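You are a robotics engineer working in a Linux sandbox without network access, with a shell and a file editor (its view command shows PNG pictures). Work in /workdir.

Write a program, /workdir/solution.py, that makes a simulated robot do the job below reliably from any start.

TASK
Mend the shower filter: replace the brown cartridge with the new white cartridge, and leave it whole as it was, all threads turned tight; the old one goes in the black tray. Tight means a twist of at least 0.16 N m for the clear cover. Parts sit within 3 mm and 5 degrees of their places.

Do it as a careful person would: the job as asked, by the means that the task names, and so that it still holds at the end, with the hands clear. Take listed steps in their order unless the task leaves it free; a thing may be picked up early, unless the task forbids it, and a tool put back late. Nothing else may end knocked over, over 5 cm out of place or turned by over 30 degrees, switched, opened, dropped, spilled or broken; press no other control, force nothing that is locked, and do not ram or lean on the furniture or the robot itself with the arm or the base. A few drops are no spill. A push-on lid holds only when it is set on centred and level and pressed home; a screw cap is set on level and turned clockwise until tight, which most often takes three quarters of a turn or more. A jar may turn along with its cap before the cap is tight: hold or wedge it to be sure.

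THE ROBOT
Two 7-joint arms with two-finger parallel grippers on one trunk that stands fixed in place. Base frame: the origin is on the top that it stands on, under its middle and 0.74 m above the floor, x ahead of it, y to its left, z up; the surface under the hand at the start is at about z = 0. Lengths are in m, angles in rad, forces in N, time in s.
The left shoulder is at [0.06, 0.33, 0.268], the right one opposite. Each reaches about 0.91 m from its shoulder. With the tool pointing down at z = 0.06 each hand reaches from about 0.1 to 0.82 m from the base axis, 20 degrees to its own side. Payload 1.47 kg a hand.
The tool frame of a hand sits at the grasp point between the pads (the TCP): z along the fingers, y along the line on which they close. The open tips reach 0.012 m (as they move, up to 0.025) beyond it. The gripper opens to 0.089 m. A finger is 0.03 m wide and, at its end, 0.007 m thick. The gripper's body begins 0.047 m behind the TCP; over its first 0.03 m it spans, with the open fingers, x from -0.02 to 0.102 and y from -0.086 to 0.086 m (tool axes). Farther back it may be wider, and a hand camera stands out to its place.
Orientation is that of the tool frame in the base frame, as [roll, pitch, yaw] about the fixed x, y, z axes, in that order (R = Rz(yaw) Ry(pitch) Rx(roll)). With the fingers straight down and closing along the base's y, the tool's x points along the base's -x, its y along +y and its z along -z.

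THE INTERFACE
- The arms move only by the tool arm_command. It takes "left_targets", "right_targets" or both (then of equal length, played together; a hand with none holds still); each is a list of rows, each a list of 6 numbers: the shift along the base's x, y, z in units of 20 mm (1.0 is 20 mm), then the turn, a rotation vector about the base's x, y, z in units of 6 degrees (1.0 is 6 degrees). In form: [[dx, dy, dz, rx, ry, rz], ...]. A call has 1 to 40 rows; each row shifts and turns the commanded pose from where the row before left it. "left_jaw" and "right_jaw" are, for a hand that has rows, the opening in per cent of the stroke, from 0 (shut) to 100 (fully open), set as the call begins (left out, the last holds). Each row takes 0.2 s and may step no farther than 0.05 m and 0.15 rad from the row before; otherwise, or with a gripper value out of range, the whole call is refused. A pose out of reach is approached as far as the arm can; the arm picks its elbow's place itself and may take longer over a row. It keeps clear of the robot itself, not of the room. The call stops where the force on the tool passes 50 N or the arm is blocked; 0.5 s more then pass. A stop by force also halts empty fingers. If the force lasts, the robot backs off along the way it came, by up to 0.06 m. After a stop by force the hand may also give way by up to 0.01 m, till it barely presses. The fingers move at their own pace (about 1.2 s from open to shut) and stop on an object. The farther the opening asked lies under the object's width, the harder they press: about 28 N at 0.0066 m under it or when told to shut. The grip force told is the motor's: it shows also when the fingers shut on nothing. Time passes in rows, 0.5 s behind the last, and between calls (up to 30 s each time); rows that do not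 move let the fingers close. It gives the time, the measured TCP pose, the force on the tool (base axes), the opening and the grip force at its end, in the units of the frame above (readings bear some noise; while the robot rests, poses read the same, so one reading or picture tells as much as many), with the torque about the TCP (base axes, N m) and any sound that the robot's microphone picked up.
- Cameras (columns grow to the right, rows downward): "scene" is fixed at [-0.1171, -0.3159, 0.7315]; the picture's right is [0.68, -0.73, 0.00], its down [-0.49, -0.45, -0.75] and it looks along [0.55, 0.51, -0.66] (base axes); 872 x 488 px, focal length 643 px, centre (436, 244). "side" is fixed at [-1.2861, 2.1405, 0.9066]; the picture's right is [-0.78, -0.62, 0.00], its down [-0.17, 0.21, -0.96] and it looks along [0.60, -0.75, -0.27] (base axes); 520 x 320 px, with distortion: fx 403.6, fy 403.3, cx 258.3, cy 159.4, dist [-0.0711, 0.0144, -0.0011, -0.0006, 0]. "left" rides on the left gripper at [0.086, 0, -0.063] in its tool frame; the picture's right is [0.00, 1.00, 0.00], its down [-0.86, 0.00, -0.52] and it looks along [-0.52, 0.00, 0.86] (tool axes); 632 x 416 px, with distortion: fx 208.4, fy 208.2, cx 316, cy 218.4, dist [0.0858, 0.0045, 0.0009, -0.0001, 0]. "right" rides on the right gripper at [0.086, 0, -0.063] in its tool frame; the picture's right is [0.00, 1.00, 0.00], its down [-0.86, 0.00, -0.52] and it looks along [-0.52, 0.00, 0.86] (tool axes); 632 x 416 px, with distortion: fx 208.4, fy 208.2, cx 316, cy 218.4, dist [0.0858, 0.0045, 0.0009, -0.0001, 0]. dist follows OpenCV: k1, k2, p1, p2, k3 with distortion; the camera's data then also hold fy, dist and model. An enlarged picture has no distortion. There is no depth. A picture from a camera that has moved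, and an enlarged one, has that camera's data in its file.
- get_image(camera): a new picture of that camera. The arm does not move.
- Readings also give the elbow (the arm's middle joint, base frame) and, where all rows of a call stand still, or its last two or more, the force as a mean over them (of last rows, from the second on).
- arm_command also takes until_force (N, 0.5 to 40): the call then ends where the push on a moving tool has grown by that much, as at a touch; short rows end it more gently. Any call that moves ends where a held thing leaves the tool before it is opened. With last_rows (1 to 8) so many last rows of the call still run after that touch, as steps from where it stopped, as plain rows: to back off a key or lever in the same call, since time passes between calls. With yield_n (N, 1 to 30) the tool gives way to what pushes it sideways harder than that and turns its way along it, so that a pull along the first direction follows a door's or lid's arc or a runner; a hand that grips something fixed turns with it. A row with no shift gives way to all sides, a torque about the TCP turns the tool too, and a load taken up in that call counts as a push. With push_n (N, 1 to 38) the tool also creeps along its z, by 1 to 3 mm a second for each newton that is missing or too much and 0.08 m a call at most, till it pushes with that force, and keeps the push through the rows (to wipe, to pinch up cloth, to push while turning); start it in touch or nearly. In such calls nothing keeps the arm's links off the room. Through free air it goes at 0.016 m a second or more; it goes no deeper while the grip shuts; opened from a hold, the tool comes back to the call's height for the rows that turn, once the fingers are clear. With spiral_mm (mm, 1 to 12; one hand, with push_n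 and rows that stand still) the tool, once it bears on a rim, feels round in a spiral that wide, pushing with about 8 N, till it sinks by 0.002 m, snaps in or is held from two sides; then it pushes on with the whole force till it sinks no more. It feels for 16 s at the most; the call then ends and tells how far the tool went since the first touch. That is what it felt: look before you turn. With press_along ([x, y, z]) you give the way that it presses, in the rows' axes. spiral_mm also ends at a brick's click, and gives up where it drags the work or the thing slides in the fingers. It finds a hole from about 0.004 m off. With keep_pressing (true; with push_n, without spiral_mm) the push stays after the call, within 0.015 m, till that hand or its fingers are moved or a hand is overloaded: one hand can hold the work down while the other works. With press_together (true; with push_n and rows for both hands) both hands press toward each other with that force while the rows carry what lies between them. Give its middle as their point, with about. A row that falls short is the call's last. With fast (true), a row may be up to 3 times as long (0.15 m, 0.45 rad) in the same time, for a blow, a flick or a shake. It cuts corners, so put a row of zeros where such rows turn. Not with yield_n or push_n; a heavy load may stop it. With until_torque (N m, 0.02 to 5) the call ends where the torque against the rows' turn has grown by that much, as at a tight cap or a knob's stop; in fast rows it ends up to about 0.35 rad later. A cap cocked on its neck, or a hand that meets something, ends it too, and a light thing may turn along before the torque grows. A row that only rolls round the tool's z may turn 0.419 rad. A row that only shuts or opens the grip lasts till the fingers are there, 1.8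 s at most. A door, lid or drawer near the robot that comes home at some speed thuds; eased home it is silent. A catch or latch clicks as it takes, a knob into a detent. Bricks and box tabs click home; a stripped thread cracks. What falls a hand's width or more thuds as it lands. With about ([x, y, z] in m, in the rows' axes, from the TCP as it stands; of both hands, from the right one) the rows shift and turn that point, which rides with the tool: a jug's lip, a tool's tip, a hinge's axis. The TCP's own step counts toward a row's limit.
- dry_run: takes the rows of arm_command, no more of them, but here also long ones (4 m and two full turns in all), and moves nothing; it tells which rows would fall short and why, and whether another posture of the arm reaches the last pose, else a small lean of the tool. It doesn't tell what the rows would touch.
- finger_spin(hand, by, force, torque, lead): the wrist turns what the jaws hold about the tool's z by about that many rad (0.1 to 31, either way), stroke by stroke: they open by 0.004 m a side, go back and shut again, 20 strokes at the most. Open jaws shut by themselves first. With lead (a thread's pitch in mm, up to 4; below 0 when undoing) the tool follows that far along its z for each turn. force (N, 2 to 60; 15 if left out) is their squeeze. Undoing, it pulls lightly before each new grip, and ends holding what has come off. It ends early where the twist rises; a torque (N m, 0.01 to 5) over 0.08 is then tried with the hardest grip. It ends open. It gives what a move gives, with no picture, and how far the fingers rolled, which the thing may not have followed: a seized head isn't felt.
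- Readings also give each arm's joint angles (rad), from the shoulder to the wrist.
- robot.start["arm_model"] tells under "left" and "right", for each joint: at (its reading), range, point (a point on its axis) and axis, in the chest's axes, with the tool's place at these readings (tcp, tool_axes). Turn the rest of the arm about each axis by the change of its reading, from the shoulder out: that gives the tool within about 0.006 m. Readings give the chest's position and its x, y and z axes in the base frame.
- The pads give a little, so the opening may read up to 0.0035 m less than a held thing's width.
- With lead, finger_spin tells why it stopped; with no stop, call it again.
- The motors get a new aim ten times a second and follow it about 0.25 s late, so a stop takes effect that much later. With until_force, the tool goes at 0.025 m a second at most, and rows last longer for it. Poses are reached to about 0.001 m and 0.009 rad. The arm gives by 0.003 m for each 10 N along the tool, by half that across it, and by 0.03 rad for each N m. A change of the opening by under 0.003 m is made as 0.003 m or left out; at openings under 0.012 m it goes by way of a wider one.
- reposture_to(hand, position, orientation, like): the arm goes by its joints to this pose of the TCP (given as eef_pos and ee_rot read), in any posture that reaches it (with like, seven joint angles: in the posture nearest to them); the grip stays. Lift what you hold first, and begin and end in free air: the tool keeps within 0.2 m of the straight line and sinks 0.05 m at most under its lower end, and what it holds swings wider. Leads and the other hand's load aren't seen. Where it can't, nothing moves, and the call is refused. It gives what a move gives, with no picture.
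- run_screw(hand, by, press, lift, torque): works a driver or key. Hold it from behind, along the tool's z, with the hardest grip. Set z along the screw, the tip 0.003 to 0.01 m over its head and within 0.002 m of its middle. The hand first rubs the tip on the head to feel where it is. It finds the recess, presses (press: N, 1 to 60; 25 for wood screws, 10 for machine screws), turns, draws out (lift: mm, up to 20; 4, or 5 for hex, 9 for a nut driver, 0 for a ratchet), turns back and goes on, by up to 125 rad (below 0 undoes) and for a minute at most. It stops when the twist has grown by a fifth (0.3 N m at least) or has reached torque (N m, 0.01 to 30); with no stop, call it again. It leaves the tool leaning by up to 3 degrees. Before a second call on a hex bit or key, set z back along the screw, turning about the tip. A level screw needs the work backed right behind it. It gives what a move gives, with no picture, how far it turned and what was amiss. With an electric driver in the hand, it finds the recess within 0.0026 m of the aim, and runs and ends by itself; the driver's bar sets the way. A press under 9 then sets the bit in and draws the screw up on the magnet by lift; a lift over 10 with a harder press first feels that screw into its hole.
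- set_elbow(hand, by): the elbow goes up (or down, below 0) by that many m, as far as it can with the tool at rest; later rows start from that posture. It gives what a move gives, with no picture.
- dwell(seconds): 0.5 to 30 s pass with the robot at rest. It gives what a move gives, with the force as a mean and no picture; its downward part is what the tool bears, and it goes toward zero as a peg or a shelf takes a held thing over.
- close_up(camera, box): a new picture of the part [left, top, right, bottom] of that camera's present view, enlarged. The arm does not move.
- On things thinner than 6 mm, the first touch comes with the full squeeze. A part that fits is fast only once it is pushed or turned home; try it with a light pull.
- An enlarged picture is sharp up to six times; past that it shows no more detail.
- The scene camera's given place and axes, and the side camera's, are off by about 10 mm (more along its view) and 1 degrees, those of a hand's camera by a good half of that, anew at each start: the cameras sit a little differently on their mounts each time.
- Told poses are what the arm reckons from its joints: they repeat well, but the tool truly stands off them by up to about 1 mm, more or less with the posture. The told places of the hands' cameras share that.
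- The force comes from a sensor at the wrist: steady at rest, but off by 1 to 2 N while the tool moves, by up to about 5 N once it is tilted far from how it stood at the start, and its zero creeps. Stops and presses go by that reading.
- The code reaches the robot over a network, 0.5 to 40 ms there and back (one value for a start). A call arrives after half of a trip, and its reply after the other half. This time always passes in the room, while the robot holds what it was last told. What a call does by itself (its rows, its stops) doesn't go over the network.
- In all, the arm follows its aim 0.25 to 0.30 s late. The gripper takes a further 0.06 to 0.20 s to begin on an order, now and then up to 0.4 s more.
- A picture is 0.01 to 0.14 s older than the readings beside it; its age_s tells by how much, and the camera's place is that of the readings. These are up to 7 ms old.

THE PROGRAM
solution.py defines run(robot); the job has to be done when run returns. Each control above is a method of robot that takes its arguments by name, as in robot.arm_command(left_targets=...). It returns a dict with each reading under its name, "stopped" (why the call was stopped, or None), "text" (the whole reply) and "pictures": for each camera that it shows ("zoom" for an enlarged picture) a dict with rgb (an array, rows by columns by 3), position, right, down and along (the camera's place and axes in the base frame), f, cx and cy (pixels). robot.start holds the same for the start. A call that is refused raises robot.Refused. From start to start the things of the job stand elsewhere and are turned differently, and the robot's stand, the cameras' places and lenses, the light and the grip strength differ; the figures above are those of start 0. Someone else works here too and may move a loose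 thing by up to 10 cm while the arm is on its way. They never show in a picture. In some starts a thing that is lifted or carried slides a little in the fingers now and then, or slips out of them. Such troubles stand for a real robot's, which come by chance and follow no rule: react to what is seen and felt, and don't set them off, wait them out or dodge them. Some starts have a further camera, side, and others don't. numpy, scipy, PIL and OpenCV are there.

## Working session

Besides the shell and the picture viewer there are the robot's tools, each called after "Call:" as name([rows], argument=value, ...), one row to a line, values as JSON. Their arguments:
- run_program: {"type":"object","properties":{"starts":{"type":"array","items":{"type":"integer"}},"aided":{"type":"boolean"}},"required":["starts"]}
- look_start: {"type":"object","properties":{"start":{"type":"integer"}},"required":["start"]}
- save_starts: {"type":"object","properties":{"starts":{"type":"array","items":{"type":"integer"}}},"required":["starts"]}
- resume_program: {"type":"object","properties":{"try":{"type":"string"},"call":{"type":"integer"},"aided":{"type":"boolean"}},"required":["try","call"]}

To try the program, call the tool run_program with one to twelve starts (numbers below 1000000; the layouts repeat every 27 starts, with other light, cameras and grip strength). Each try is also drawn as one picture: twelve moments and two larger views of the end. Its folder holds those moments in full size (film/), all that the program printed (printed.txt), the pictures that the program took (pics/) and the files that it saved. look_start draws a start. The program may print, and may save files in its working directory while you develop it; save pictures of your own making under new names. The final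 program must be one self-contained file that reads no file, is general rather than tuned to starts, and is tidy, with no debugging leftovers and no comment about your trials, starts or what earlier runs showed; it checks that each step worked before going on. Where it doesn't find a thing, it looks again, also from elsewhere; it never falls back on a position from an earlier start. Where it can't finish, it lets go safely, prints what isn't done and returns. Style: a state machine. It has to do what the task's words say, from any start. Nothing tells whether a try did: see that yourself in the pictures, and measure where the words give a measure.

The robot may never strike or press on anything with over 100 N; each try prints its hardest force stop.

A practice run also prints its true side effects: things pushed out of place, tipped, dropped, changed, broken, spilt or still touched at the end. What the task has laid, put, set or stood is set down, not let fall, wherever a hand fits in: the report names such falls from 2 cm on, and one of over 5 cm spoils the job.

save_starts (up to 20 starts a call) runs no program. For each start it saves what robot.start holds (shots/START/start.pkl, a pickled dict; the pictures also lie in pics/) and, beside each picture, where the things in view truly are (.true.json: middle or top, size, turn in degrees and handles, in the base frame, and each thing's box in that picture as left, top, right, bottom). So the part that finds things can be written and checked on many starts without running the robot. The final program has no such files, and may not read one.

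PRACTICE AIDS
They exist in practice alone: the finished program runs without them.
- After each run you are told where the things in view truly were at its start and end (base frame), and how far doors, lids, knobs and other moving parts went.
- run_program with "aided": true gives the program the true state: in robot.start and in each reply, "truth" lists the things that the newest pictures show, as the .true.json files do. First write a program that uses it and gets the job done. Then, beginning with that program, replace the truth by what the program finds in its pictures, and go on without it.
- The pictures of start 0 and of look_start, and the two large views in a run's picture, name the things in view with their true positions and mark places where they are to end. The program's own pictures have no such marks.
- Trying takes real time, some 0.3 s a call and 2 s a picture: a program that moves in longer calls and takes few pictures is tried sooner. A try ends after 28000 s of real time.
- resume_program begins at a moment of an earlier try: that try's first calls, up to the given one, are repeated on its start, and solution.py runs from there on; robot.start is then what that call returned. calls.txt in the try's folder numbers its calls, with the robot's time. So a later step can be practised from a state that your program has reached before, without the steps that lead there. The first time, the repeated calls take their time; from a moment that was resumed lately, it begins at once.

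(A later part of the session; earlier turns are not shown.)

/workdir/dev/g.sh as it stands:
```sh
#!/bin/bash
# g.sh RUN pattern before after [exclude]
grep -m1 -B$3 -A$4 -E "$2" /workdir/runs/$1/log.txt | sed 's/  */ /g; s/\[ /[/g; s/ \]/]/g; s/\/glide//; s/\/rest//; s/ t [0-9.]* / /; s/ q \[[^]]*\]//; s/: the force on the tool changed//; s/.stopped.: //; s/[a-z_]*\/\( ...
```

Call:
run_program(starts=[2701,2703,2705,2706,2709,2710,2715,2718,2722,2723,2724,2726], aided=true)

```text
start 2701: the program ran to its end; ended at 668 s after 463 calls; force stops 0; side effects: none; picture: runs/039_start2701/film.png
truly, at the start (base frame, m): shower filter body middle [0.551, -0.084, 0.024], turned 95.0 degrees; white cartridge middle [0.465, -0.217, 0.054], turned 91.0 degrees; steel sieve middle [0.551, -0.084, 0.087], turned 95.0 degrees; red seal middle [0.551, -0.084, 0.097], turned 95.0 degrees; clear cover middle [0.551, -0.084, 0.078], turned 95.0 degrees; brown cartridge middle [0.551, -0.084, 0.061], turned 95.0 degrees; black tray top [0.458, 0.118, 0.005], turned 50.0 degrees; spares tray middle [0.436, -0.263, 0.008], turned 91.0 degrees; shower filter leaflet middle [0.188, 0.018, 0.133], turned 91.0 degrees; black tray middle [0.458, 0.118, 0.011], turned 50.0 degrees
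truly, at the end (base frame, m): shower filter body middle [0.556, -0.083, 0.024], turned 65.0 degrees; white cartridge middle [0.556, -0.084, 0.061], turned 46.0 degrees; steel sieve middle [0.557, -0.084, 0.087], turned 97.0 degrees; red seal middle [0.556, -0.085, 0.097], turned -155.0 degrees; clear cover middle [0.556, -0.083, 0.078], turned 135.0 degrees; brown cartridge middle [0.457, 0.123, 0.054], turned 126.0 degrees; black tray top [0.458, 0.118, 0.005], turned 50.0 degrees; toy boat middle [0.5, -0.6, 0.018], turned 160.0 degrees; spares tray middle [0.436, -0.263, 0.008], turned 91.0 degrees
Done: the cartridge is replaced and the cover tightened with at least 0.19 N m.
SUMMARY calls 463 pictures 79 setbacks {} cpu 47

start 2703: the program ran to its end; ended at 719 s after 492 calls; force stops 0; side effects: none; picture: runs/039_start2703/film.png
truly, at the start (base frame, m): shower filter body middle [0.223, 0.12, 0.024], turned -95.0 degrees; white cartridge middle [0.234, 0.265, 0.054], turned -94.0 degrees; steel sieve middle [0.223, 0.12, 0.087], turned -95.0 degrees; red seal middle [0.223, 0.12, 0.097], turned -95.0 degrees; clear cover middle [0.223, 0.12, 0.078], turned -95.0 degrees; brown cartridge middle [0.223, 0.12, 0.061], turned -95.0 degrees; black tray top [0.257, -0.085, 0.005], turned -95.0 degrees; shower filter leaflet middle [0.552, 0.143, 0.133], turned -101.0 degrees; black tray middle [0.257, -0.085, 0.011], turned -95.0 degrees; spares tray middle [0.267, 0.309, 0.008], turned -94.0 degrees
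truly, at the end (base frame, m): shower filter body middle [0.223, 0.111, 0.024], turned -130.0 degrees; white cartridge middle [0.222, 0.111, 0.061], turned 137.0 degrees; steel sieve middle [0.222, 0.111, 0.087], turned -150.0 degrees; red seal middle [0.222, 0.111, 0.097], turned 30.0 degrees; clear cover middle [0.223, 0.111, 0.078], turned -30.0 degrees; brown cartridge middle [0.261, -0.086, 0.054], turned 129.0 degrees; black tray top [0.257, -0.085, 0.005], turned -95.0 degrees; spares tray middle [0.267, 0.309, 0.008], turned -94.0 degrees; toy boat middle [0.2, 0.65, 0.018], turned -20.0 degrees
press: the seal stands 8 mm over its seat
tighten: the cover does not get tight
Done: the cartridge is replaced and the cover tightened with at least 0.21 N m.
SUMMARY calls 492 pictures 82 setbacks {('PRESS', 'seal'): 1, ('TIGHTEN', 'cover'): 1} cpu 50

start 2705: the program ran to its end; ended at 648 s after 414 calls; force stops 0; side effects: none; picture: runs/039_start2705/film.png
truly, at the start (base frame, m): shower filter body middle [0.2, 0.045, 0.024], turned -119.0 degrees; white cartridge middle [0.29, 0.189, 0.054], turned -84.0 degrees; steel sieve middle [0.2, 0.045, 0.087], turned -119.0 degrees; clear cover middle [0.2, 0.045, 0.078], turned -119.0 degrees; brown cartridge middle [0.2, 0.045, 0.061], turned -119.0 degrees; black tray top [0.305, -0.107, 0.005], turned -89.0 degrees; spares tray middle [0.315, 0.237, 0.008], turned -84.0 degrees; black tray middle [0.305, -0.107, 0.011], turned -89.0 degrees; shower filter leaflet middle [0.595, 0.005, 0.133], turned -83.0 degrees
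truly, at the end (base frame, m): shower filter body middle [0.205, 0.041, 0.024], turned -68.0 degrees; white cartridge middle [0.206, 0.041, 0.061], turned -128.0 degrees; steel sieve middle [0.206, 0.041, 0.087], turned -107.0 degrees; red seal middle [0.207, 0.04, 0.097], turned 53.0 degrees; clear cover middle [0.205, 0.041, 0.078], turned 14.0 degrees; brown cartridge middle [0.305, -0.103, 0.054], turned 76.0 degrees; black tray top [0.305, -0.107, 0.005], turned -89.0 degrees; toy boat middle [0.25, 0.6, 0.018], turned -20.0 degrees; spares tray middle [0.315, 0.237, 0.008], turned -84.0 degrees
Done: the cartridge is replaced and the cover tightened with at least 0.22 N m.
SUMMARY calls 414 pictures 77 setbacks {} cpu 47

start 2706: the program ran to its end; ended at 655 s after 431 calls; force stops 0; side effects: none; picture: runs/039_start2706/film.png
truly, at the start (base frame, m): shower filter body middle [0.31, 0.095, 0.024], turned -74.0 degrees; white cartridge middle [0.243, 0.267, 0.054], turned -86.0 degrees; steel sieve middle [0.31, 0.095, 0.087], turned -74.0 degrees; red seal middle [0.31, 0.095, 0.097], turned -74.0 degrees; clear cover middle [0.31, 0.095, 0.078], turned -74.0 degrees; brown cartridge middle [0.31, 0.095, 0.061], turned -74.0 degrees; black tray top [0.26, -0.075, 0.005], turned -62.0 degrees; spares tray middle [0.27, 0.314, 0.008], turned -86.0 degrees; shower filter leaflet middle [0.538, 0.122, 0.133], turned -85.0 degrees; black tray middle [0.26, -0.075, 0.011], turned -62.0 degrees
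truly, at the end (base frame, m): shower filter body middle [0.319, 0.088, 0.024], turned 8.0 degrees; white cartridge middle [0.319, 0.089, 0.061], turned 141.0 degrees; steel sieve middle [0.32, 0.088, 0.087], turned -8.0 degrees; red seal middle [0.319, 0.088, 0.097], turned -118.0 degrees; clear cover middle [0.319, 0.088, 0.078], turned 3.0 degrees; brown cartridge middle [0.258, -0.076, 0.054], turned 12.0 degrees; black tray top [0.26, -0.075, 0.005], turned -62.0 degrees; spares tray middle [0.27, 0.314, 0.008], turned -86.0 degrees; toy boat middle [0.2, 0.65, 0.018], turned -20.0 degrees
pick: the left hand has no proper grip on the cover
Done: the cartridge is replaced and the cover tightened with at least 0.25 N m.
SUMMARY calls 431 pictures 81 setbacks {('PICK', 'cover'): 1} cpu 50

start 2709: the program ran to its end; ended at 400 s after 261 calls; force stops 0; side effects: none; picture: runs/039_start2709/film.png
truly, at the start (base frame, m): shower filter body middle [0.202, 0.124, 0.024], turned -124.0 degrees; white cartridge middle [0.292, 0.332, 0.054], turned -94.0 degrees; steel sieve middle [0.202, 0.123, 0.087], turned -124.0 degrees; red seal middle [0.202, 0.123, 0.097], turned -124.0 degrees; clear cover middle [0.202, 0.123, 0.078], turned -124.0 degrees; brown cartridge middle [0.202, 0.123, 0.061], turned -124.0 degrees; black tray top [0.301, -0.06, 0.005], turned -109.0 degrees; shower filter leaflet middle [0.57, 0.201, 0.133], turned -88.0 degrees; spares tray middle [0.324, 0.375, 0.008], turned -94.0 degrees; black tray middle [0.301, -0.06, 0.011], turned -109.0 degrees; toy boat middle [0.25, 0.7, 0.018], turned -20.0 degrees
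truly, at the end (base frame, m): shower filter body middle [0.203, 0.12, 0.024], turned -78.0 degrees; white cartridge middle [0.292, 0.332, 0.054], turned -94.0 degrees; steel sieve middle [0.283, 0.2, 0.005], turned 61.0 degrees; red seal middle [0.362, 0.081, 0.005], turned 72.0 degrees; clear cover middle [0.404, 0.198, 0.043], turned -65.0 degrees; brown cartridge middle [0.204, 0.118, 0.079], turned -79.0 degrees; black tray top [0.301, -0.06, 0.005], turned -109.0 degrees; spares tray middle [0.324, 0.375, 0.008], turned -94.0 degrees; toy boat middle [0.25, 0.7, 0.018], turned -20.0 degrees
pull: the brown cartridge slipped from the fingers
pick: the brown cartridge is not at its place
pick: the fingers meet something over the brown cartridge
pick: the fingers meet something over the brown cartridge
pick: the fingers meet something over the brown cartridge
pick: the fingers meet something over the brown cartridge
pick: the fingers meet something over the brown cartridge
Not done: the white cartridge is not fitted; the sieve is not fitted; the seal is not fitted; the cover is not fitted; the brown cartridge is not in the black tray; the cover is not tightened.
SUMMARY calls 261 pictures 92 setbacks {('PULL', 'brown cartridge'): 1, ('PICK', 'brown cartridge'): 6} cpu 56

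start 2710: the program ran to its end; ended at 899 s after 591 calls; force stops 0; side effects: none; picture: runs/039_start2710/film.png
truly, at the start (base frame, m): shower filter body middle [0.523, 0.03, 0.024], turned 107.0 degrees; white cartridge middle [0.467, -0.136, 0.054], turned 84.0 degrees; steel sieve middle [0.523, 0.03, 0.087], turned 107.0 degrees; clear cover middle [0.523, 0.03, 0.078], turned 107.0 degrees; brown cartridge middle [0.523, 0.03, 0.061], turned 107.0 degrees; black tray top [0.508, 0.252, 0.005], turned 65.0 degrees; spares tray middle [0.432, -0.177, 0.008], turned 84.0 degrees; shower filter leaflet middle [0.185, 0.022, 0.133], turned 89.0 degrees; black tray middle [0.508, 0.252, 0.011], turned 65.0 degrees; toy boat middle [0.5, -0.5, 0.018], turned 160.0 degrees
truly, at the end (base frame, m): shower filter body middle [0.555, 0.027, 0.024], turned 59.0 degrees; white cartridge middle [0.555, 0.027, 0.061], turned 48.0 degrees; steel sieve middle [0.555, 0.026, 0.087], turned 101.0 degrees; red seal middle [0.555, 0.027, 0.097], turned 135.0 degrees; clear cover middle [0.555, 0.027, 0.078], turned -173.0 degrees; brown cartridge middle [0.505, 0.254, 0.054], turned -150.0 degrees; black tray top [0.508, 0.252, 0.005], turned 65.0 degrees; toy boat middle [0.5, -0.5, 0.018], turned 160.0 degrees; folding card middle [0.163, -0.74, 0.132], turned 90.0 degrees
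park: the cover meets something on its way down
park: the cover meets something on its way down
park: the cover meets something on its way down
park: the cover meets something on its way down
park: the cover slipped from the fingers
pick: the seal slipped from the fingers
Done: the cartridge is replaced and the cover tightened with at least 0.24 N m.
SUMMARY calls 591 pictures 149 setbacks {('PARK', 'cover'): 5, ('PICK', 'seal'): 1} cpu 98

start 2715: the program ran to its end; ended at 640 s after 414 calls; force stops 0; side effects: none; picture: runs/039_start2715/film.png
truly, at the start (base frame, m): shower filter body middle [0.222, 0.146, 0.024], turned -88.0 degrees; white cartridge middle [0.299, 0.306, 0.054], turned -83.0 degrees; steel sieve middle [0.222, 0.146, 0.087], turned -88.0 degrees; red seal middle [0.222, 0.146, 0.097], turned -88.0 degrees; clear cover middle [0.222, 0.146, 0.078], turned -88.0 degrees; brown cartridge middle [0.222, 0.146, 0.061], turned -88.0 degrees; black tray top [0.234, -0.048, 0.005], turned -117.0 degrees; shower filter leaflet middle [0.577, 0.069, 0.133], turned -91.0 degrees; black tray middle [0.234, -0.048, 0.011], turned -117.0 degrees; spares tray middle [0.323, 0.355, 0.008], turned -83.0 degrees; toy boat middle [0.25, 0.7, 0.018], turned -20.0 degrees
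truly, at the end (base frame, m): shower filter body middle [0.233, 0.142, 0.024], turned -77.0 degrees; white cartridge middle [0.233, 0.141, 0.061], turned -173.0 degrees; steel sieve middle [0.234, 0.141, 0.087], turned 160.0 degrees; red seal middle [0.233, 0.14, 0.097], turned 79.0 degrees; clear cover middle [0.233, 0.142, 0.078], turned 24.0 degrees; brown cartridge middle [0.236, -0.045, 0.054], turned 119.0 degrees; black tray top [0.234, -0.048, 0.005], turned -117.0 degrees; spares tray middle [0.323, 0.355, 0.008], turned -83.0 degrees; toy boat middle [0.25, 0.7, 0.018], turned -20.0 degrees
pick: the left hand has no proper grip on the sieve
Done: the cartridge is replaced and the cover tightened with at least 0.25 N m.
SUMMARY calls 414 pictures 80 setbacks {('PICK', 'sieve'): 1} cpu 47

start 2718: the program ran to its end; ended at 428 s after 280 calls; force stops 0; side effects: filter old is still touched; picture: runs/039_start2718/film.png
truly, at the start (base frame, m): shower filter body middle [0.288, 0.112, 0.024], turned -66.0 degrees; white cartridge middle [0.302, 0.333, 0.054], turned -91.0 degrees; steel sieve middle [0.288, 0.112, 0.087], turned -66.0 degrees; red seal middle [0.288, 0.112, 0.097], turned -66.0 degrees; clear cover middle [0.288, 0.112, 0.078], turned -66.0 degrees; brown cartridge middle [0.288, 0.112, 0.061], turned -66.0 degrees; black tray top [0.331, -0.066, 0.005], turned -72.0 degrees; shower filter leaflet middle [0.576, 0.057, 0.133], turned -91.0 degrees; spares tray middle [0.332, 0.378, 0.008], turned -91.0 degrees; black tray middle [0.331, -0.066, 0.011], turned -72.0 degrees
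truly, at the end (base frame, m): shower filter body middle [0.294, 0.111, 0.024], turned -46.0 degrees; white cartridge middle [0.302, 0.333, 0.054], turned -91.0 degrees; steel sieve middle [0.411, 0.089, 0.005], turned -95.0 degrees; red seal middle [0.17, 0.09, 0.005], turned -119.0 degrees; clear cover middle [0.371, 0.208, 0.043], turned 94.0 degrees; brown cartridge middle [0.33, 0.495, 0.384], turned 31.0 degrees; black tray top [0.331, -0.066, 0.005], turned -72.0 degrees; spares tray middle [0.332, 0.378, 0.008], turned -91.0 degrees; toy boat middle [0.25, 0.7, 0.018], turned -20.0 degrees
pick: the brown cartridge is not at its place
pick: the fingers meet something over the brown cartridge
pick: the fingers meet something over the brown cartridge
pick: the fingers meet something over the brown cartridge
pick: the fingers meet something over the brown cartridge
discard: the left arm has no clear way
discard: the left arm has no clear way
discard: the left arm has no clear way
discard: the left arm has no clear way
discard: the left arm has no clear way
discard: the left arm has no clear way
Not done: the white cartridge is not fitted; the sieve is not fitted; the seal is not fitted; the cover is not fitted; the brown cartridge is not in the black tray; the cover is not tightened.
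SUMMARY calls 280 pictures 90 setbacks {('PULL', 'brown cartridge'): 1, ('PICK', 'brown cartridge'): 5, ('DISCARD', 'brown cartridge'): 6} cpu 62

start 2722: the program ran to its end; ended at 632 s after 403 calls; force stops 0; side effects: none; picture: runs/039_start2722/film.png
truly, at the start (base frame, m): shower filter body middle [0.224, 0.105, 0.024], turned -124.0 degrees; white cartridge middle [0.247, 0.276, 0.054], turned -85.0 degrees; steel sieve middle [0.224, 0.105, 0.087], turned -124.0 degrees; red seal middle [0.224, 0.105, 0.097], turned -124.0 degrees; clear cover middle [0.224, 0.105, 0.078], turned -124.0 degrees; brown cartridge middle [0.224, 0.105, 0.061], turned -124.0 degrees; black tray top [0.21, -0.078, 0.005], turned -62.0 degrees; shower filter leaflet middle [0.554, 0.063, 0.133], turned -95.0 degrees; spares tray middle [0.273, 0.324, 0.008], turned -85.0 degrees; black tray middle [0.21, -0.078, 0.011], turned -62.0 degrees
truly, at the end (base frame, m): shower filter body middle [0.229, 0.092, 0.024], turned -80.0 degrees; white cartridge middle [0.229, 0.091, 0.061], turned -146.0 degrees; steel sieve middle [0.229, 0.09, 0.087], turned -56.0 degrees; red seal middle [0.229, 0.09, 0.097], turned 78.0 degrees; clear cover middle [0.229, 0.092, 0.078], turned 26.0 degrees; brown cartridge middle [0.201, -0.08, 0.054], turned 101.0 degrees; black tray top [0.21, -0.078, 0.005], turned -62.0 degrees; spares tray middle [0.273, 0.324, 0.008], turned -85.0 degrees; toy boat middle [0.2, 0.65, 0.018], turned -20.0 degrees
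Done: the cartridge is replaced and the cover tightened with at least 0.30 N m.
SUMMARY calls 403 pictures 76 setbacks {} cpu 47

start 2723: the program ran to its end; ended at 747 s after 497 calls; force stops 0; side effects: none; picture: runs/039_start2723/film.png
truly, at the start (base frame, m): shower filter body middle [0.503, 0.093, 0.024], turned 64.0 degrees; white cartridge middle [0.468, -0.084, 0.054], turned 83.0 degrees; steel sieve middle [0.503, 0.093, 0.087], turned 64.0 degrees; red seal middle [0.503, 0.093, 0.097], turned 64.0 degrees; clear cover middle [0.503, 0.093, 0.078], turned 64.0 degrees; brown cartridge middle [0.503, 0.093, 0.061], turned 64.0 degrees; black tray top [0.487, 0.317, 0.005], turned 58.0 degrees; spares tray middle [0.433, -0.125, 0.008], turned 83.0 degrees; shower filter leaflet middle [0.181, 0.025, 0.133], turned 91.0 degrees; black tray middle [0.487, 0.317, 0.011], turned 58.0 degrees; toy boat middle [0.5, -0.45, 0.018], turned 160.0 degrees
truly, at the end (base frame, m): shower filter body middle [0.509, 0.094, 0.024], turned 67.0 degrees; white cartridge middle [0.509, 0.093, 0.061], turned 74.0 degrees; steel sieve middle [0.509, 0.092, 0.087], turned 107.0 degrees; red seal middle [0.51, 0.093, 0.097], turned 117.0 degrees; clear cover middle [0.509, 0.094, 0.078], turned 106.0 degrees; brown cartridge middle [0.49, 0.315, 0.054], turned 157.0 degrees; black tray top [0.487, 0.317, 0.005], turned 58.0 degrees; folding card middle [0.163, -0.69, 0.132], turned 90.0 degrees; toy boat middle [0.5, -0.45, 0.018], turned 160.0 degrees; black tray middle [0.487, 0.317, 0.011], turned 58.0 degrees
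Done: the cartridge is replaced and the cover tightened with at least 0.23 N m.
SUMMARY calls 497 pictures 90 setbacks {} cpu 54

start 2724: the program ran to its end; ended at 697 s after 466 calls; force stops 0; side effects: none; picture: runs/039_start2724/film.png
truly, at the start (base frame, m): shower filter body middle [0.232, 0.117, 0.024], turned -111.0 degrees; white cartridge middle [0.232, 0.264, 0.054], turned -89.0 degrees; steel sieve middle [0.232, 0.117, 0.087], turned -111.0 degrees; red seal middle [0.232, 0.117, 0.097], turned -111.0 degrees; clear cover middle [0.232, 0.117, 0.078], turned -111.0 degrees; brown cartridge middle [0.232, 0.117, 0.061], turned -111.0 degrees; black tray top [0.221, -0.052, 0.005], turned -80.0 degrees; shower filter leaflet middle [0.551, 0.095, 0.133], turned -98.0 degrees; spares tray middle [0.261, 0.31, 0.008], turned -89.0 degrees; black tray middle [0.221, -0.052, 0.011], turned -80.0 degrees; toy boat middle [0.2, 0.65, 0.018], turned -20.0 degrees
truly, at the end (base frame, m): shower filter body middle [0.24, 0.101, 0.024], turned 136.0 degrees; white cartridge middle [0.24, 0.102, 0.061], turned 50.0 degrees; steel sieve middle [0.24, 0.102, 0.087], turned 106.0 degrees; red seal middle [0.24, 0.102, 0.097], turned 162.0 degrees; clear cover middle [0.24, 0.101, 0.078], turned -119.0 degrees; brown cartridge middle [0.211, -0.048, 0.054], turned -49.0 degrees; black tray top [0.221, -0.052, 0.005], turned -80.0 degrees; spares tray middle [0.261, 0.31, 0.008], turned -89.0 degrees; toy boat middle [0.2, 0.65, 0.018], turned -20.0 degrees
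tighten: the cover does not get tight
Done: the cartridge is replaced and the cover tightened with at least 0.18 N m.
SUMMARY calls 466 pictures 78 setbacks {('TIGHTEN', 'cover'): 1} cpu 49

start 2726: the program ran to its end; ended at 678 s after 456 calls; force stops 0; side effects: none; picture: runs/039_start2726/film.png
truly, at the start (base frame, m): shower filter body middle [0.202, 0.118, 0.024], turned -81.0 degrees; white cartridge middle [0.25, 0.275, 0.054], turned -90.0 degrees; steel sieve middle [0.202, 0.118, 0.087], turned -81.0 degrees; red seal middle [0.202, 0.118, 0.097], turned -81.0 degrees; clear cover middle [0.202, 0.118, 0.078], turned -81.0 degrees; brown cartridge middle [0.202, 0.118, 0.061], turned -81.0 degrees; black tray top [0.288, -0.111, 0.005], turned -102.0 degrees; shower filter leaflet middle [0.538, 0.197, 0.133], turned -97.0 degrees; black tray middle [0.288, -0.111, 0.011], turned -102.0 degrees; spares tray middle [0.28, 0.32, 0.008], turned -90.0 degrees; toy boat middle [0.2, 0.65, 0.018], turned -20.0 degrees
truly, at the end (base frame, m): shower filter body middle [0.202, 0.106, 0.024], turned -122.0 degrees; white cartridge middle [0.202, 0.107, 0.061], turned 138.0 degrees; steel sieve middle [0.202, 0.106, 0.087], turned -163.0 degrees; red seal middle [0.201, 0.107, 0.097], turned 38.0 degrees; clear cover middle [0.202, 0.106, 0.078], turned -77.0 degrees; brown cartridge middle [0.291, -0.112, 0.054], turned 126.0 degrees; black tray top [0.288, -0.111, 0.005], turned -102.0 degrees; spares tray middle [0.28, 0.32, 0.008], turned -90.0 degrees; toy boat middle [0.2, 0.65, 0.018], turned -20.0 degrees
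tighten: the cover does not get tight
Done: the cartridge is replaced and the cover tightened with at least 0.25 N m.
SUMMARY calls 456 pictures 79 setbacks {('TIGHTEN', 'cover'): 1} cpu 49
```

```bash
cd /workdir/dev; ./g.sh 039_start2709 "pull: the brown cartridge slipped" 5 82 "close_up|swing|jaw|sight fit 0.[0-4]" | uniq | cut -c1-110
```

```text
 #158 grasp/feel l [0.1989 0.1216 0.115] F [0.1 0.1 -0.1] Mz 0.0 w 0.034 0.1 
 #160 lift/rise l [0.1988 0.1219 0.1549] F [0.4 0.1 0.] Mz 0.0 w 0.0 20.0 {'row 11 ): the held thing left the 
 #161 lift/rise r [0.2166 0.1136 0.0582] F [-0.9 1.1 0.4] Mz -0.05 w 0.0479 27.6 
pull: the brown cartridge slipped from the fingers
STATE recover brown cartridge left cpu 35
 #163 back_off/rise l [0.199 0.1216 0.1747] F [0.4 0.4 -0.1] Mz -0.02 w 0.018 0.1 
 #165 recover/withdraw r [0.2603 0.0935 0.073] F [-1.4 0.4 0.5] Mz -0.11 w 0.0697 0.1 
 #166 recover/withdraw r [0.2949 0.077 0.1842] F [-1.2 0.6 0.4] Mz -0.07 w 0.0697 0.1 
STATE search brown cartridge left cpu 35
 T brown cartridge [0.203, 0.119, 0.081] -79.0 0
 #170 search/review/look get_image
 V sift 8281 0.90 0.83 0.69 brown e[6.8 -1.8 -32.5] tilt 0/0
 V sift 89304 0.50 0.50 0.48 brown e[50.6 170.8 -61.] tilt 90/0
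 V sift 8281 1.24 0.91 0.45 brown e[0.3 -0.1 -32.5] tilt 180/0
 V sight fit 0.69 brown e[0.2 0.2 -32.5] tilt 180/0 
 V sight fit 0.70 brown e[0.2 0.2 -32.5] tilt 180/0 
 V sift 8281 0.99 0.96 0.92 brown e[4.6 -1.7 -20.3] tilt 3/0
 V sight fit 0.73 brown e[0.3 0.1 -1.7] tilt 1/0 
 V sight fit 0.76 brown e[-0. 0.3 -1.9] tilt 0/0 
 V sift 89304 0.60 0.54 0.50 brown e[110.4 170.5 -57.4] tilt 79/0
 V sift 13 1.22 1.17 1.09 brown e[1.9 -2.3 9.8] tilt 22/0
 V sight fit 0.68 brown e[5.3 -3.2 -3.] tilt 19/0 
 V sight fit 0.73 brown e[5.5 -2.9 -3.4] tilt 19/0 
 V sight fit 0.71 brown e[0.2 0.2 -1.6] tilt 1/0 
 V sight fit 0.78 brown e[-0.1 0.3 -1.8] tilt 0/0 
 V sight fit 0.79 brown e[-0.1 0.3 -1.9] tilt 0/0 
 V sight fit 0.78 brown e[-0.1 0.3 -1.9] tilt 0/0 
 V sift 100000 1.69 1.66 1.62 brown e[18.5 -7.3 -29.8] tilt 156/0
 V sight fit 0.63 brown e[20.3 -6.4 -24.8] tilt 152/0 
 V sight fit 0.72 brown e[20.5 -7.5 -24.4] tilt 151/0 
 V sight fit 0.63 brown e[18.8 -10.7 -23.6] tilt 151/0 
STATE pick brown cartridge left cpu 43
 #193 approach/review/look get_image
pick: the brown cartridge is not at its place
STATE recover brown cartridge left cpu 44
 #195 back_off/rise l [0.2591 0.0984 0.1754] F [0.6 -0.1 -0.2] Mz 0.0 w 0.0337 0.1 
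STATE search brown cartridge left cpu 44
 #198 search/review/look get_image
```

```bash
cd /workdir/dev; f(){ uniq | cut -c1-105; }; ./g.sh 039_start2709 "#198 " 0 75 "close_up|swing|jaw|sight fit 0.[0-5]|sift|recover|back_off" | f | head -22; echo =====; ./g.sh 039_start2718 "^pull: the brown" 3 330 "close_up|swing|jaw|sight fit 0.[0-5]|sift|recover|back_off|get_image" | f | head -60
```

```text
 #198 search/review/look get_image
 V sight fit 0.73 brown e[0.6 0.3 -32.5] tilt 180/0 
 V sight fit 0.72 brown e[0.6 0.3 -32.5] tilt 180/0 
 V sight fit 0.73 brown e[0.6 0.3 -32.5] tilt 180/0 
 V sight fit 0.81 brown e[0.2 0.4 -1.3] tilt 0/0 
 V sight fit 0.81 brown e[0.2 0.4 -1.2] tilt 0/0 
 V sight fit 0.74 brown e[-0. 0.6 -1.4] tilt 1/0 
 V sight fit 0.81 brown e[0.2 0.4 -1.3] tilt 0/0 
 V sight fit 0.67 brown e[3.1 -0.9 -1.] tilt 12/0 
 V sight fit 0.75 brown e[3.3 -1. -1.3] tilt 12/0 
 V sight fit 0.82 brown e[0.2 0.4 -1.3] tilt 0/0 
 V sight fit 0.81 brown e[0.2 0.4 -1.2] tilt 0/0 
 V sight fit 0.80 brown e[0.2 0.4 -1.2] tilt 0/0 
 V sight fit 0.81 brown e[0.2 0.4 -1.3] tilt 0/0 
 V sight fit 0.80 brown e[11.6 -3.7 -26.6] tilt 164/0 
 V sight fit 0.81 brown e[10.6 -3.4 -26.7] tilt 165/0 
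 V sight fit 0.82 brown e[14.7 -3.7 -25.6] tilt 160/0 
 V sight fit 0.80 brown e[15.7 -4.2 -25.] tilt 158/0 
 V sight fit 0.78 brown e[15.8 -4.6 -25.] tilt 158/0 
 V sight fit 0.77 brown e[16.5 -4.8 -24.4] tilt 157/0 
STATE pick brown cartridge left cpu 52
 #221 approach/review/look get_image
=====
 #167 lift/rise l [0.2926 0.1113 0.1596] F [-0.4 0.2 -0.6] Mz 0.01 w 0.012 27.4 
 #168 lift/rise l [0.2918 0.1123 0.2135] F [-0.3 0.2 -0.1] Mz 0.0 w 0.0 22.6 {'row 5 (: the held thing le
 #169 lift/rise r [0.2801 0.0998 0.0553] F [-0.6 -2.8 -3.4] Mz 0.27 w 0.0489 27.8 
pull: the brown cartridge slipped from the fingers
STATE search brown cartridge left cpu 35
 T brown cartridge [0.306, 0.113, 0.085] -45.0 25
 V sight fit 0.82 brown e[-0.5 -7.4 -28.6] tilt 165/25 
 V sight fit 0.82 brown e[-0.2 -7.6 -28.7] tilt 165/25 
 V sight fit 0.60 brown e[3.2 -2.3 -3.6] tilt 17/25 
 V sight fit 0.62 brown e[3.2 -2.2 -3.8] tilt 16/25 
 V sight fit 0.76 brown e[2.6 -5.5 -24.8] tilt 168/25 
STATE pick brown cartridge left cpu 44
pick: the brown cartridge is not at its place
STATE search brown cartridge left cpu 44
 V sight fit 0.83 brown e[-0.7 0.7 -1.7] tilt 25/25 
 V sight fit 0.84 brown e[-0.7 0.7 -1.6] tilt 25/25 
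 V sight fit 0.80 brown e[-11.3 -1.6 -25.1] tilt 155/25 
 V sight fit 0.81 brown e[-11.3 -1.6 -25.1] tilt 155/25 
 V sight fit 0.92 brown e[-6.5 -8.3 -26.1] tilt 157/25 
 V sight fit 0.93 brown e[-6.7 -8.5 -26.] tilt 157/25 
STATE pick brown cartridge left cpu 52
 #234 grasp/settle l [0.3005 0.1025 0.1739] F [-0.2 0.2 0.1] Mz -0.01 w 0.062 0.1 
 #235 grasp/feel l [0.3003 0.1027 0.0844] F [0. 0.2 1.2] Mz 0.0 w 0.062 0.1 {'row 24 )'}
 #236 grasp/feel l [0.3006 0.1025 0.0843] F [0.1 0.5 1.] Mz 0.0 w 0.062 0.0 {'row 2 ( '}
pick: the fingers meet something over the brown cartridge
STATE pick brown cartridge left cpu 53
 #243 grasp/settle l [0.2682 0.0988 0.1665] F [-0.2 0. -0.6] Mz -0.02 w 0.034 0.0 
 #244 grasp/feel l [0.2679 0.0988 0.083] F [-0.1 -0.1 -0.2] Mz -0.01 w 0.034 0.0 {'row 23 )'}
 #245 grasp/feel l [0.2685 0.0991 0.0815] F [-0.1 -0.2 -0.1] Mz -0.01 w 0.034 0.2 {'row 3 ( '}
 #246 grasp/feel l [0.2682 0.0989 0.0798] F [-0.1 -0.4 0.1] Mz -0.04 w 0.034 0.1 {'row 3 ( '}
 #247 grasp/feel l [0.2677 0.0986 0.0782] F [-0.2 -0.2 -0.1] Mz -0.02 w 0.034 0.3 {'row 2 ( '}
pick: the fingers meet something over the brown cartridge
STATE pick brown cartridge left cpu 54
 T shower filter body [0.292, 0.109, 0.024] -46.0 0
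 T brown cartridge [0.309, 0.113, 0.085] -48.0 26
 V sight fit 0.88 brown e[-8.4 -4.2 -25.6] tilt 159/26 
 #253 grasp/settle l [0.301 0.1087 0.1742] F [0. 0. 0.2] Mz 0.0 w 0.062 0.1 
 #254 grasp/feel l [0.301 0.1092 0.084] F [-0.6 0.3 0.9] Mz -0.01 w 0.062 0.1 {'row 24 )'}
 #255 grasp/feel l [0.3011 0.1088 0.0839] F [-0.2 0.1 0.6] Mz -0.01 w 0.062 0.1 {'row 1 ( '}
pick: the fingers meet something over the brown cartridge
STATE pick brown cartridge left cpu 54
 V sight fit 0.75 brown e[-11.4 -1.1 -24.5] tilt 154/25 
 #261 grasp/settle l [0.2642 0.1047 0.1665] F [0. 0.3 -0.3] Mz -0.04 w 0.034 0.1 
 #262 grasp/feel l [0.2643 0.1043 0.0707] F [0. -0.1 -0.4] Mz 0.0 w 0.034 0.1 {'row 26 )'}
 #263 grasp/feel l [0.2648 0.105 0.0674] F [0.3 0. 0.7] Mz 0.0 w 0.034 14.8 {'row 3 ( '}
 #264 grasp/feel l [0.2647 0.1048 0.0674] F [-0.6 -0.3 0.1] Mz 0.0 w 0.034 14.2 {'row 2 ( '}
pick: the fingers meet something over the brown cartridge
STATE pick brown cartridge left cpu 55
 V sight fit 0.90 brown e[-12.8 -2.3 -24.3] tilt 153/25 
 #271 grasp/settle l [0.2988 0.1115 0.1742] F [-0.1 0. -0.1] Mz -0.01 w 0.062 0.1 
 #272 grasp/feel l [0.2985 0.1115 0.0829] F [-0.7 -0.2 -0.2] Mz -0.01 w 0.062 0.1 {'row 24 )'}
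 #273 grasp/feel l [0.2973 0.112 0.0804] F [-0.9 0.5 0.] Mz 0.01 w 0.062 0.1 
 #275 lift/rise l [0.2974 0.1124 0.2224] F [0.1 0.1 -1.] Mz 0.0 w 0.0392 27.1 
STATE discard brown cartridge left cpu 56
discard: the left arm has no clear way
STATE discard brown cartridge left cpu 56
discard: the left arm has no clear way
STATE discard brown cartridge left cpu 56
discard: the left arm has no clear way
STATE discard brown cartridge left cpu 56
```

```bash
cd /workdir/dev; ./g.sh 039_start2710 "park: the cover meets" 24 22 "close_up|swing|sift|recover|get_image| T (steel|red|brown)" | cut -c1-125
```

```text
 #81 unscrew/ease r [0.5282 0.0328 0.1064] F [1.4 1. 3.3] Mz 0.0 w 0.0572 27.5 
 #82 regrip/jaw r [0.527 0.0312 0.1029] F [0.1 -0.1 -0.2] Mz -0.01 w 0.0763 0.1 
 #83 unscrew/regrip r [0.5285 0.0329 0.1066] F [0.1 0.1 -0.6] Mz -0.01 w 0.0763 0.0 
 #84 regrip/spin r [0.5287 0.0329 0.1069] F [0.1 -0.2 -0.1] Mz -0.01 w 0.0763 0.0 
 #85 grip/jaw r [0.5285 0.033 0.1068] F [0.1 -0.3 0.] Mz -0.01 w 0.0576 27.0 
 #86 unscrew/spin r [0.5307 0.0346 0.108] F [0.9 -0.3 10.2] Mz -0.04 w 0.0576 27.1 
 #87 unscrew/ease r [0.5306 0.0342 0.108] F [2. 0.8 6.4] Mz -0.05 w 0.0576 27.2 
 #88 unscrew/ease r [0.5295 0.0335 0.1081] F [2.2 0.3 2.7] Mz 0.0 w 0.0576 27.3 
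 #89 unscrew/rise r [0.5278 0.0328 0.1134] F [0. -0.1 -0.9] Mz -0.01 w 0.0576 26.9 
 #90 unscrew r [0.5279 0.0329 0.1133] F [-0.1 0. -0.8] Mz -0.01 w 0.0576 27.1 
 #91 lift/rise r [0.5285 0.0332 0.1767] F [0. -0.1 -1.1] Mz -0.02 w 0.0572 25.8 
 #92 lift/rise r [0.5283 0.0328 0.2113] F [-0.1 0.2 -0.6] Mz -0.01 w 0.0572 25.4 
STATE park cover right cpu 18
 T shower filter body [0.541, 0.03, 0.024] 110.0 0
 T clear cover [0.354, -0.037, 0.158] 160.0 17
 V inspect fit 0.3 0.21 cover e[3.7 8.9 34.7] tilt 0/17 load [0.0002 -0.0002 0.0613] [-0.003 0.0036 -1.]
 #96 set_down/settle r [0.369 -0.006 0.2114] F [0.1 -0.1 -0.9] Mz -0.01 w 0.0569 26.0 
 #97 set_down/feel r [0.3692 -0.0064 0.1023] F [-0.1 -0.5 0.7] Mz -0.01 w 0.0569 25.5 {'row 30 d): the force on the tool chan
 #98 set_down/feel r [0.3691 -0.0065 0.1023] F [-0.2 -0.4 0.7] Mz -0.01 w 0.0569 26.1 {'row 2 ()'}
park: the cover meets something on its way down
 #99 back_off/rise r [0.3688 -0.0066 0.2108] F [0. 0. -1.] Mz -0.01 w 0.0569 25.9 
STATE park cover right cpu 23
 V inspect fit 0.32 0.19 cover e[4.3 9.8 34.2] tilt 0/18 load [0.0002 -0.0002 0.0613] [-0.003 0.0036 -1.]
 #103 set_down/settle r [0.3694 -0.0058 0.2115] F [0.1 0. -0.7] Mz -0.01 w 0.0569 25.8 
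 #104 set_down/feel r [0.3695 -0.0066 0.1023] F [-0.3 -0.2 0.9] Mz -0.01 w 0.0569 26.3 {'row 30 d): the force on the tool cha
 #105 set_down/feel r [0.3695 -0.0066 0.1023] F [-0.3 -0.2 0.7] Mz 0.0 w 0.0569 26.6 {'row 2 ()'}
park: the cover meets something on its way down
 #106 back_off/rise r [0.3688 -0.007 0.211] F [0. 0.2 -0.9] Mz -0.01 w 0.0569 25.6 
STATE park cover right cpu 27
 V inspect fit 0.35 0.19 cover e[5.3 9.9 33.7] tilt 0/19 load [0.0002 -0.0002 0.0613] [-0.003 0.0036 -1.]
 #110 set_down/settle r [0.3693 -0.0063 0.2118] F [0.1 -0.1 -0.6] Mz -0.01 w 0.0569 26.3 
 #111 set_down/feel r [0.3699 -0.0065 0.1024] F [-0.2 0. 0.6] Mz 0.0 w 0.0569 26.0 {'row 29 d): the force on the tool change'
 #112 set_down/feel r [0.3699 -0.0065 0.1024] F [-0.6 -0.3 0.7] Mz 0.0 w 0.0569 26.8 {'row 2 ()'}
park: the cover meets something on its way down
```

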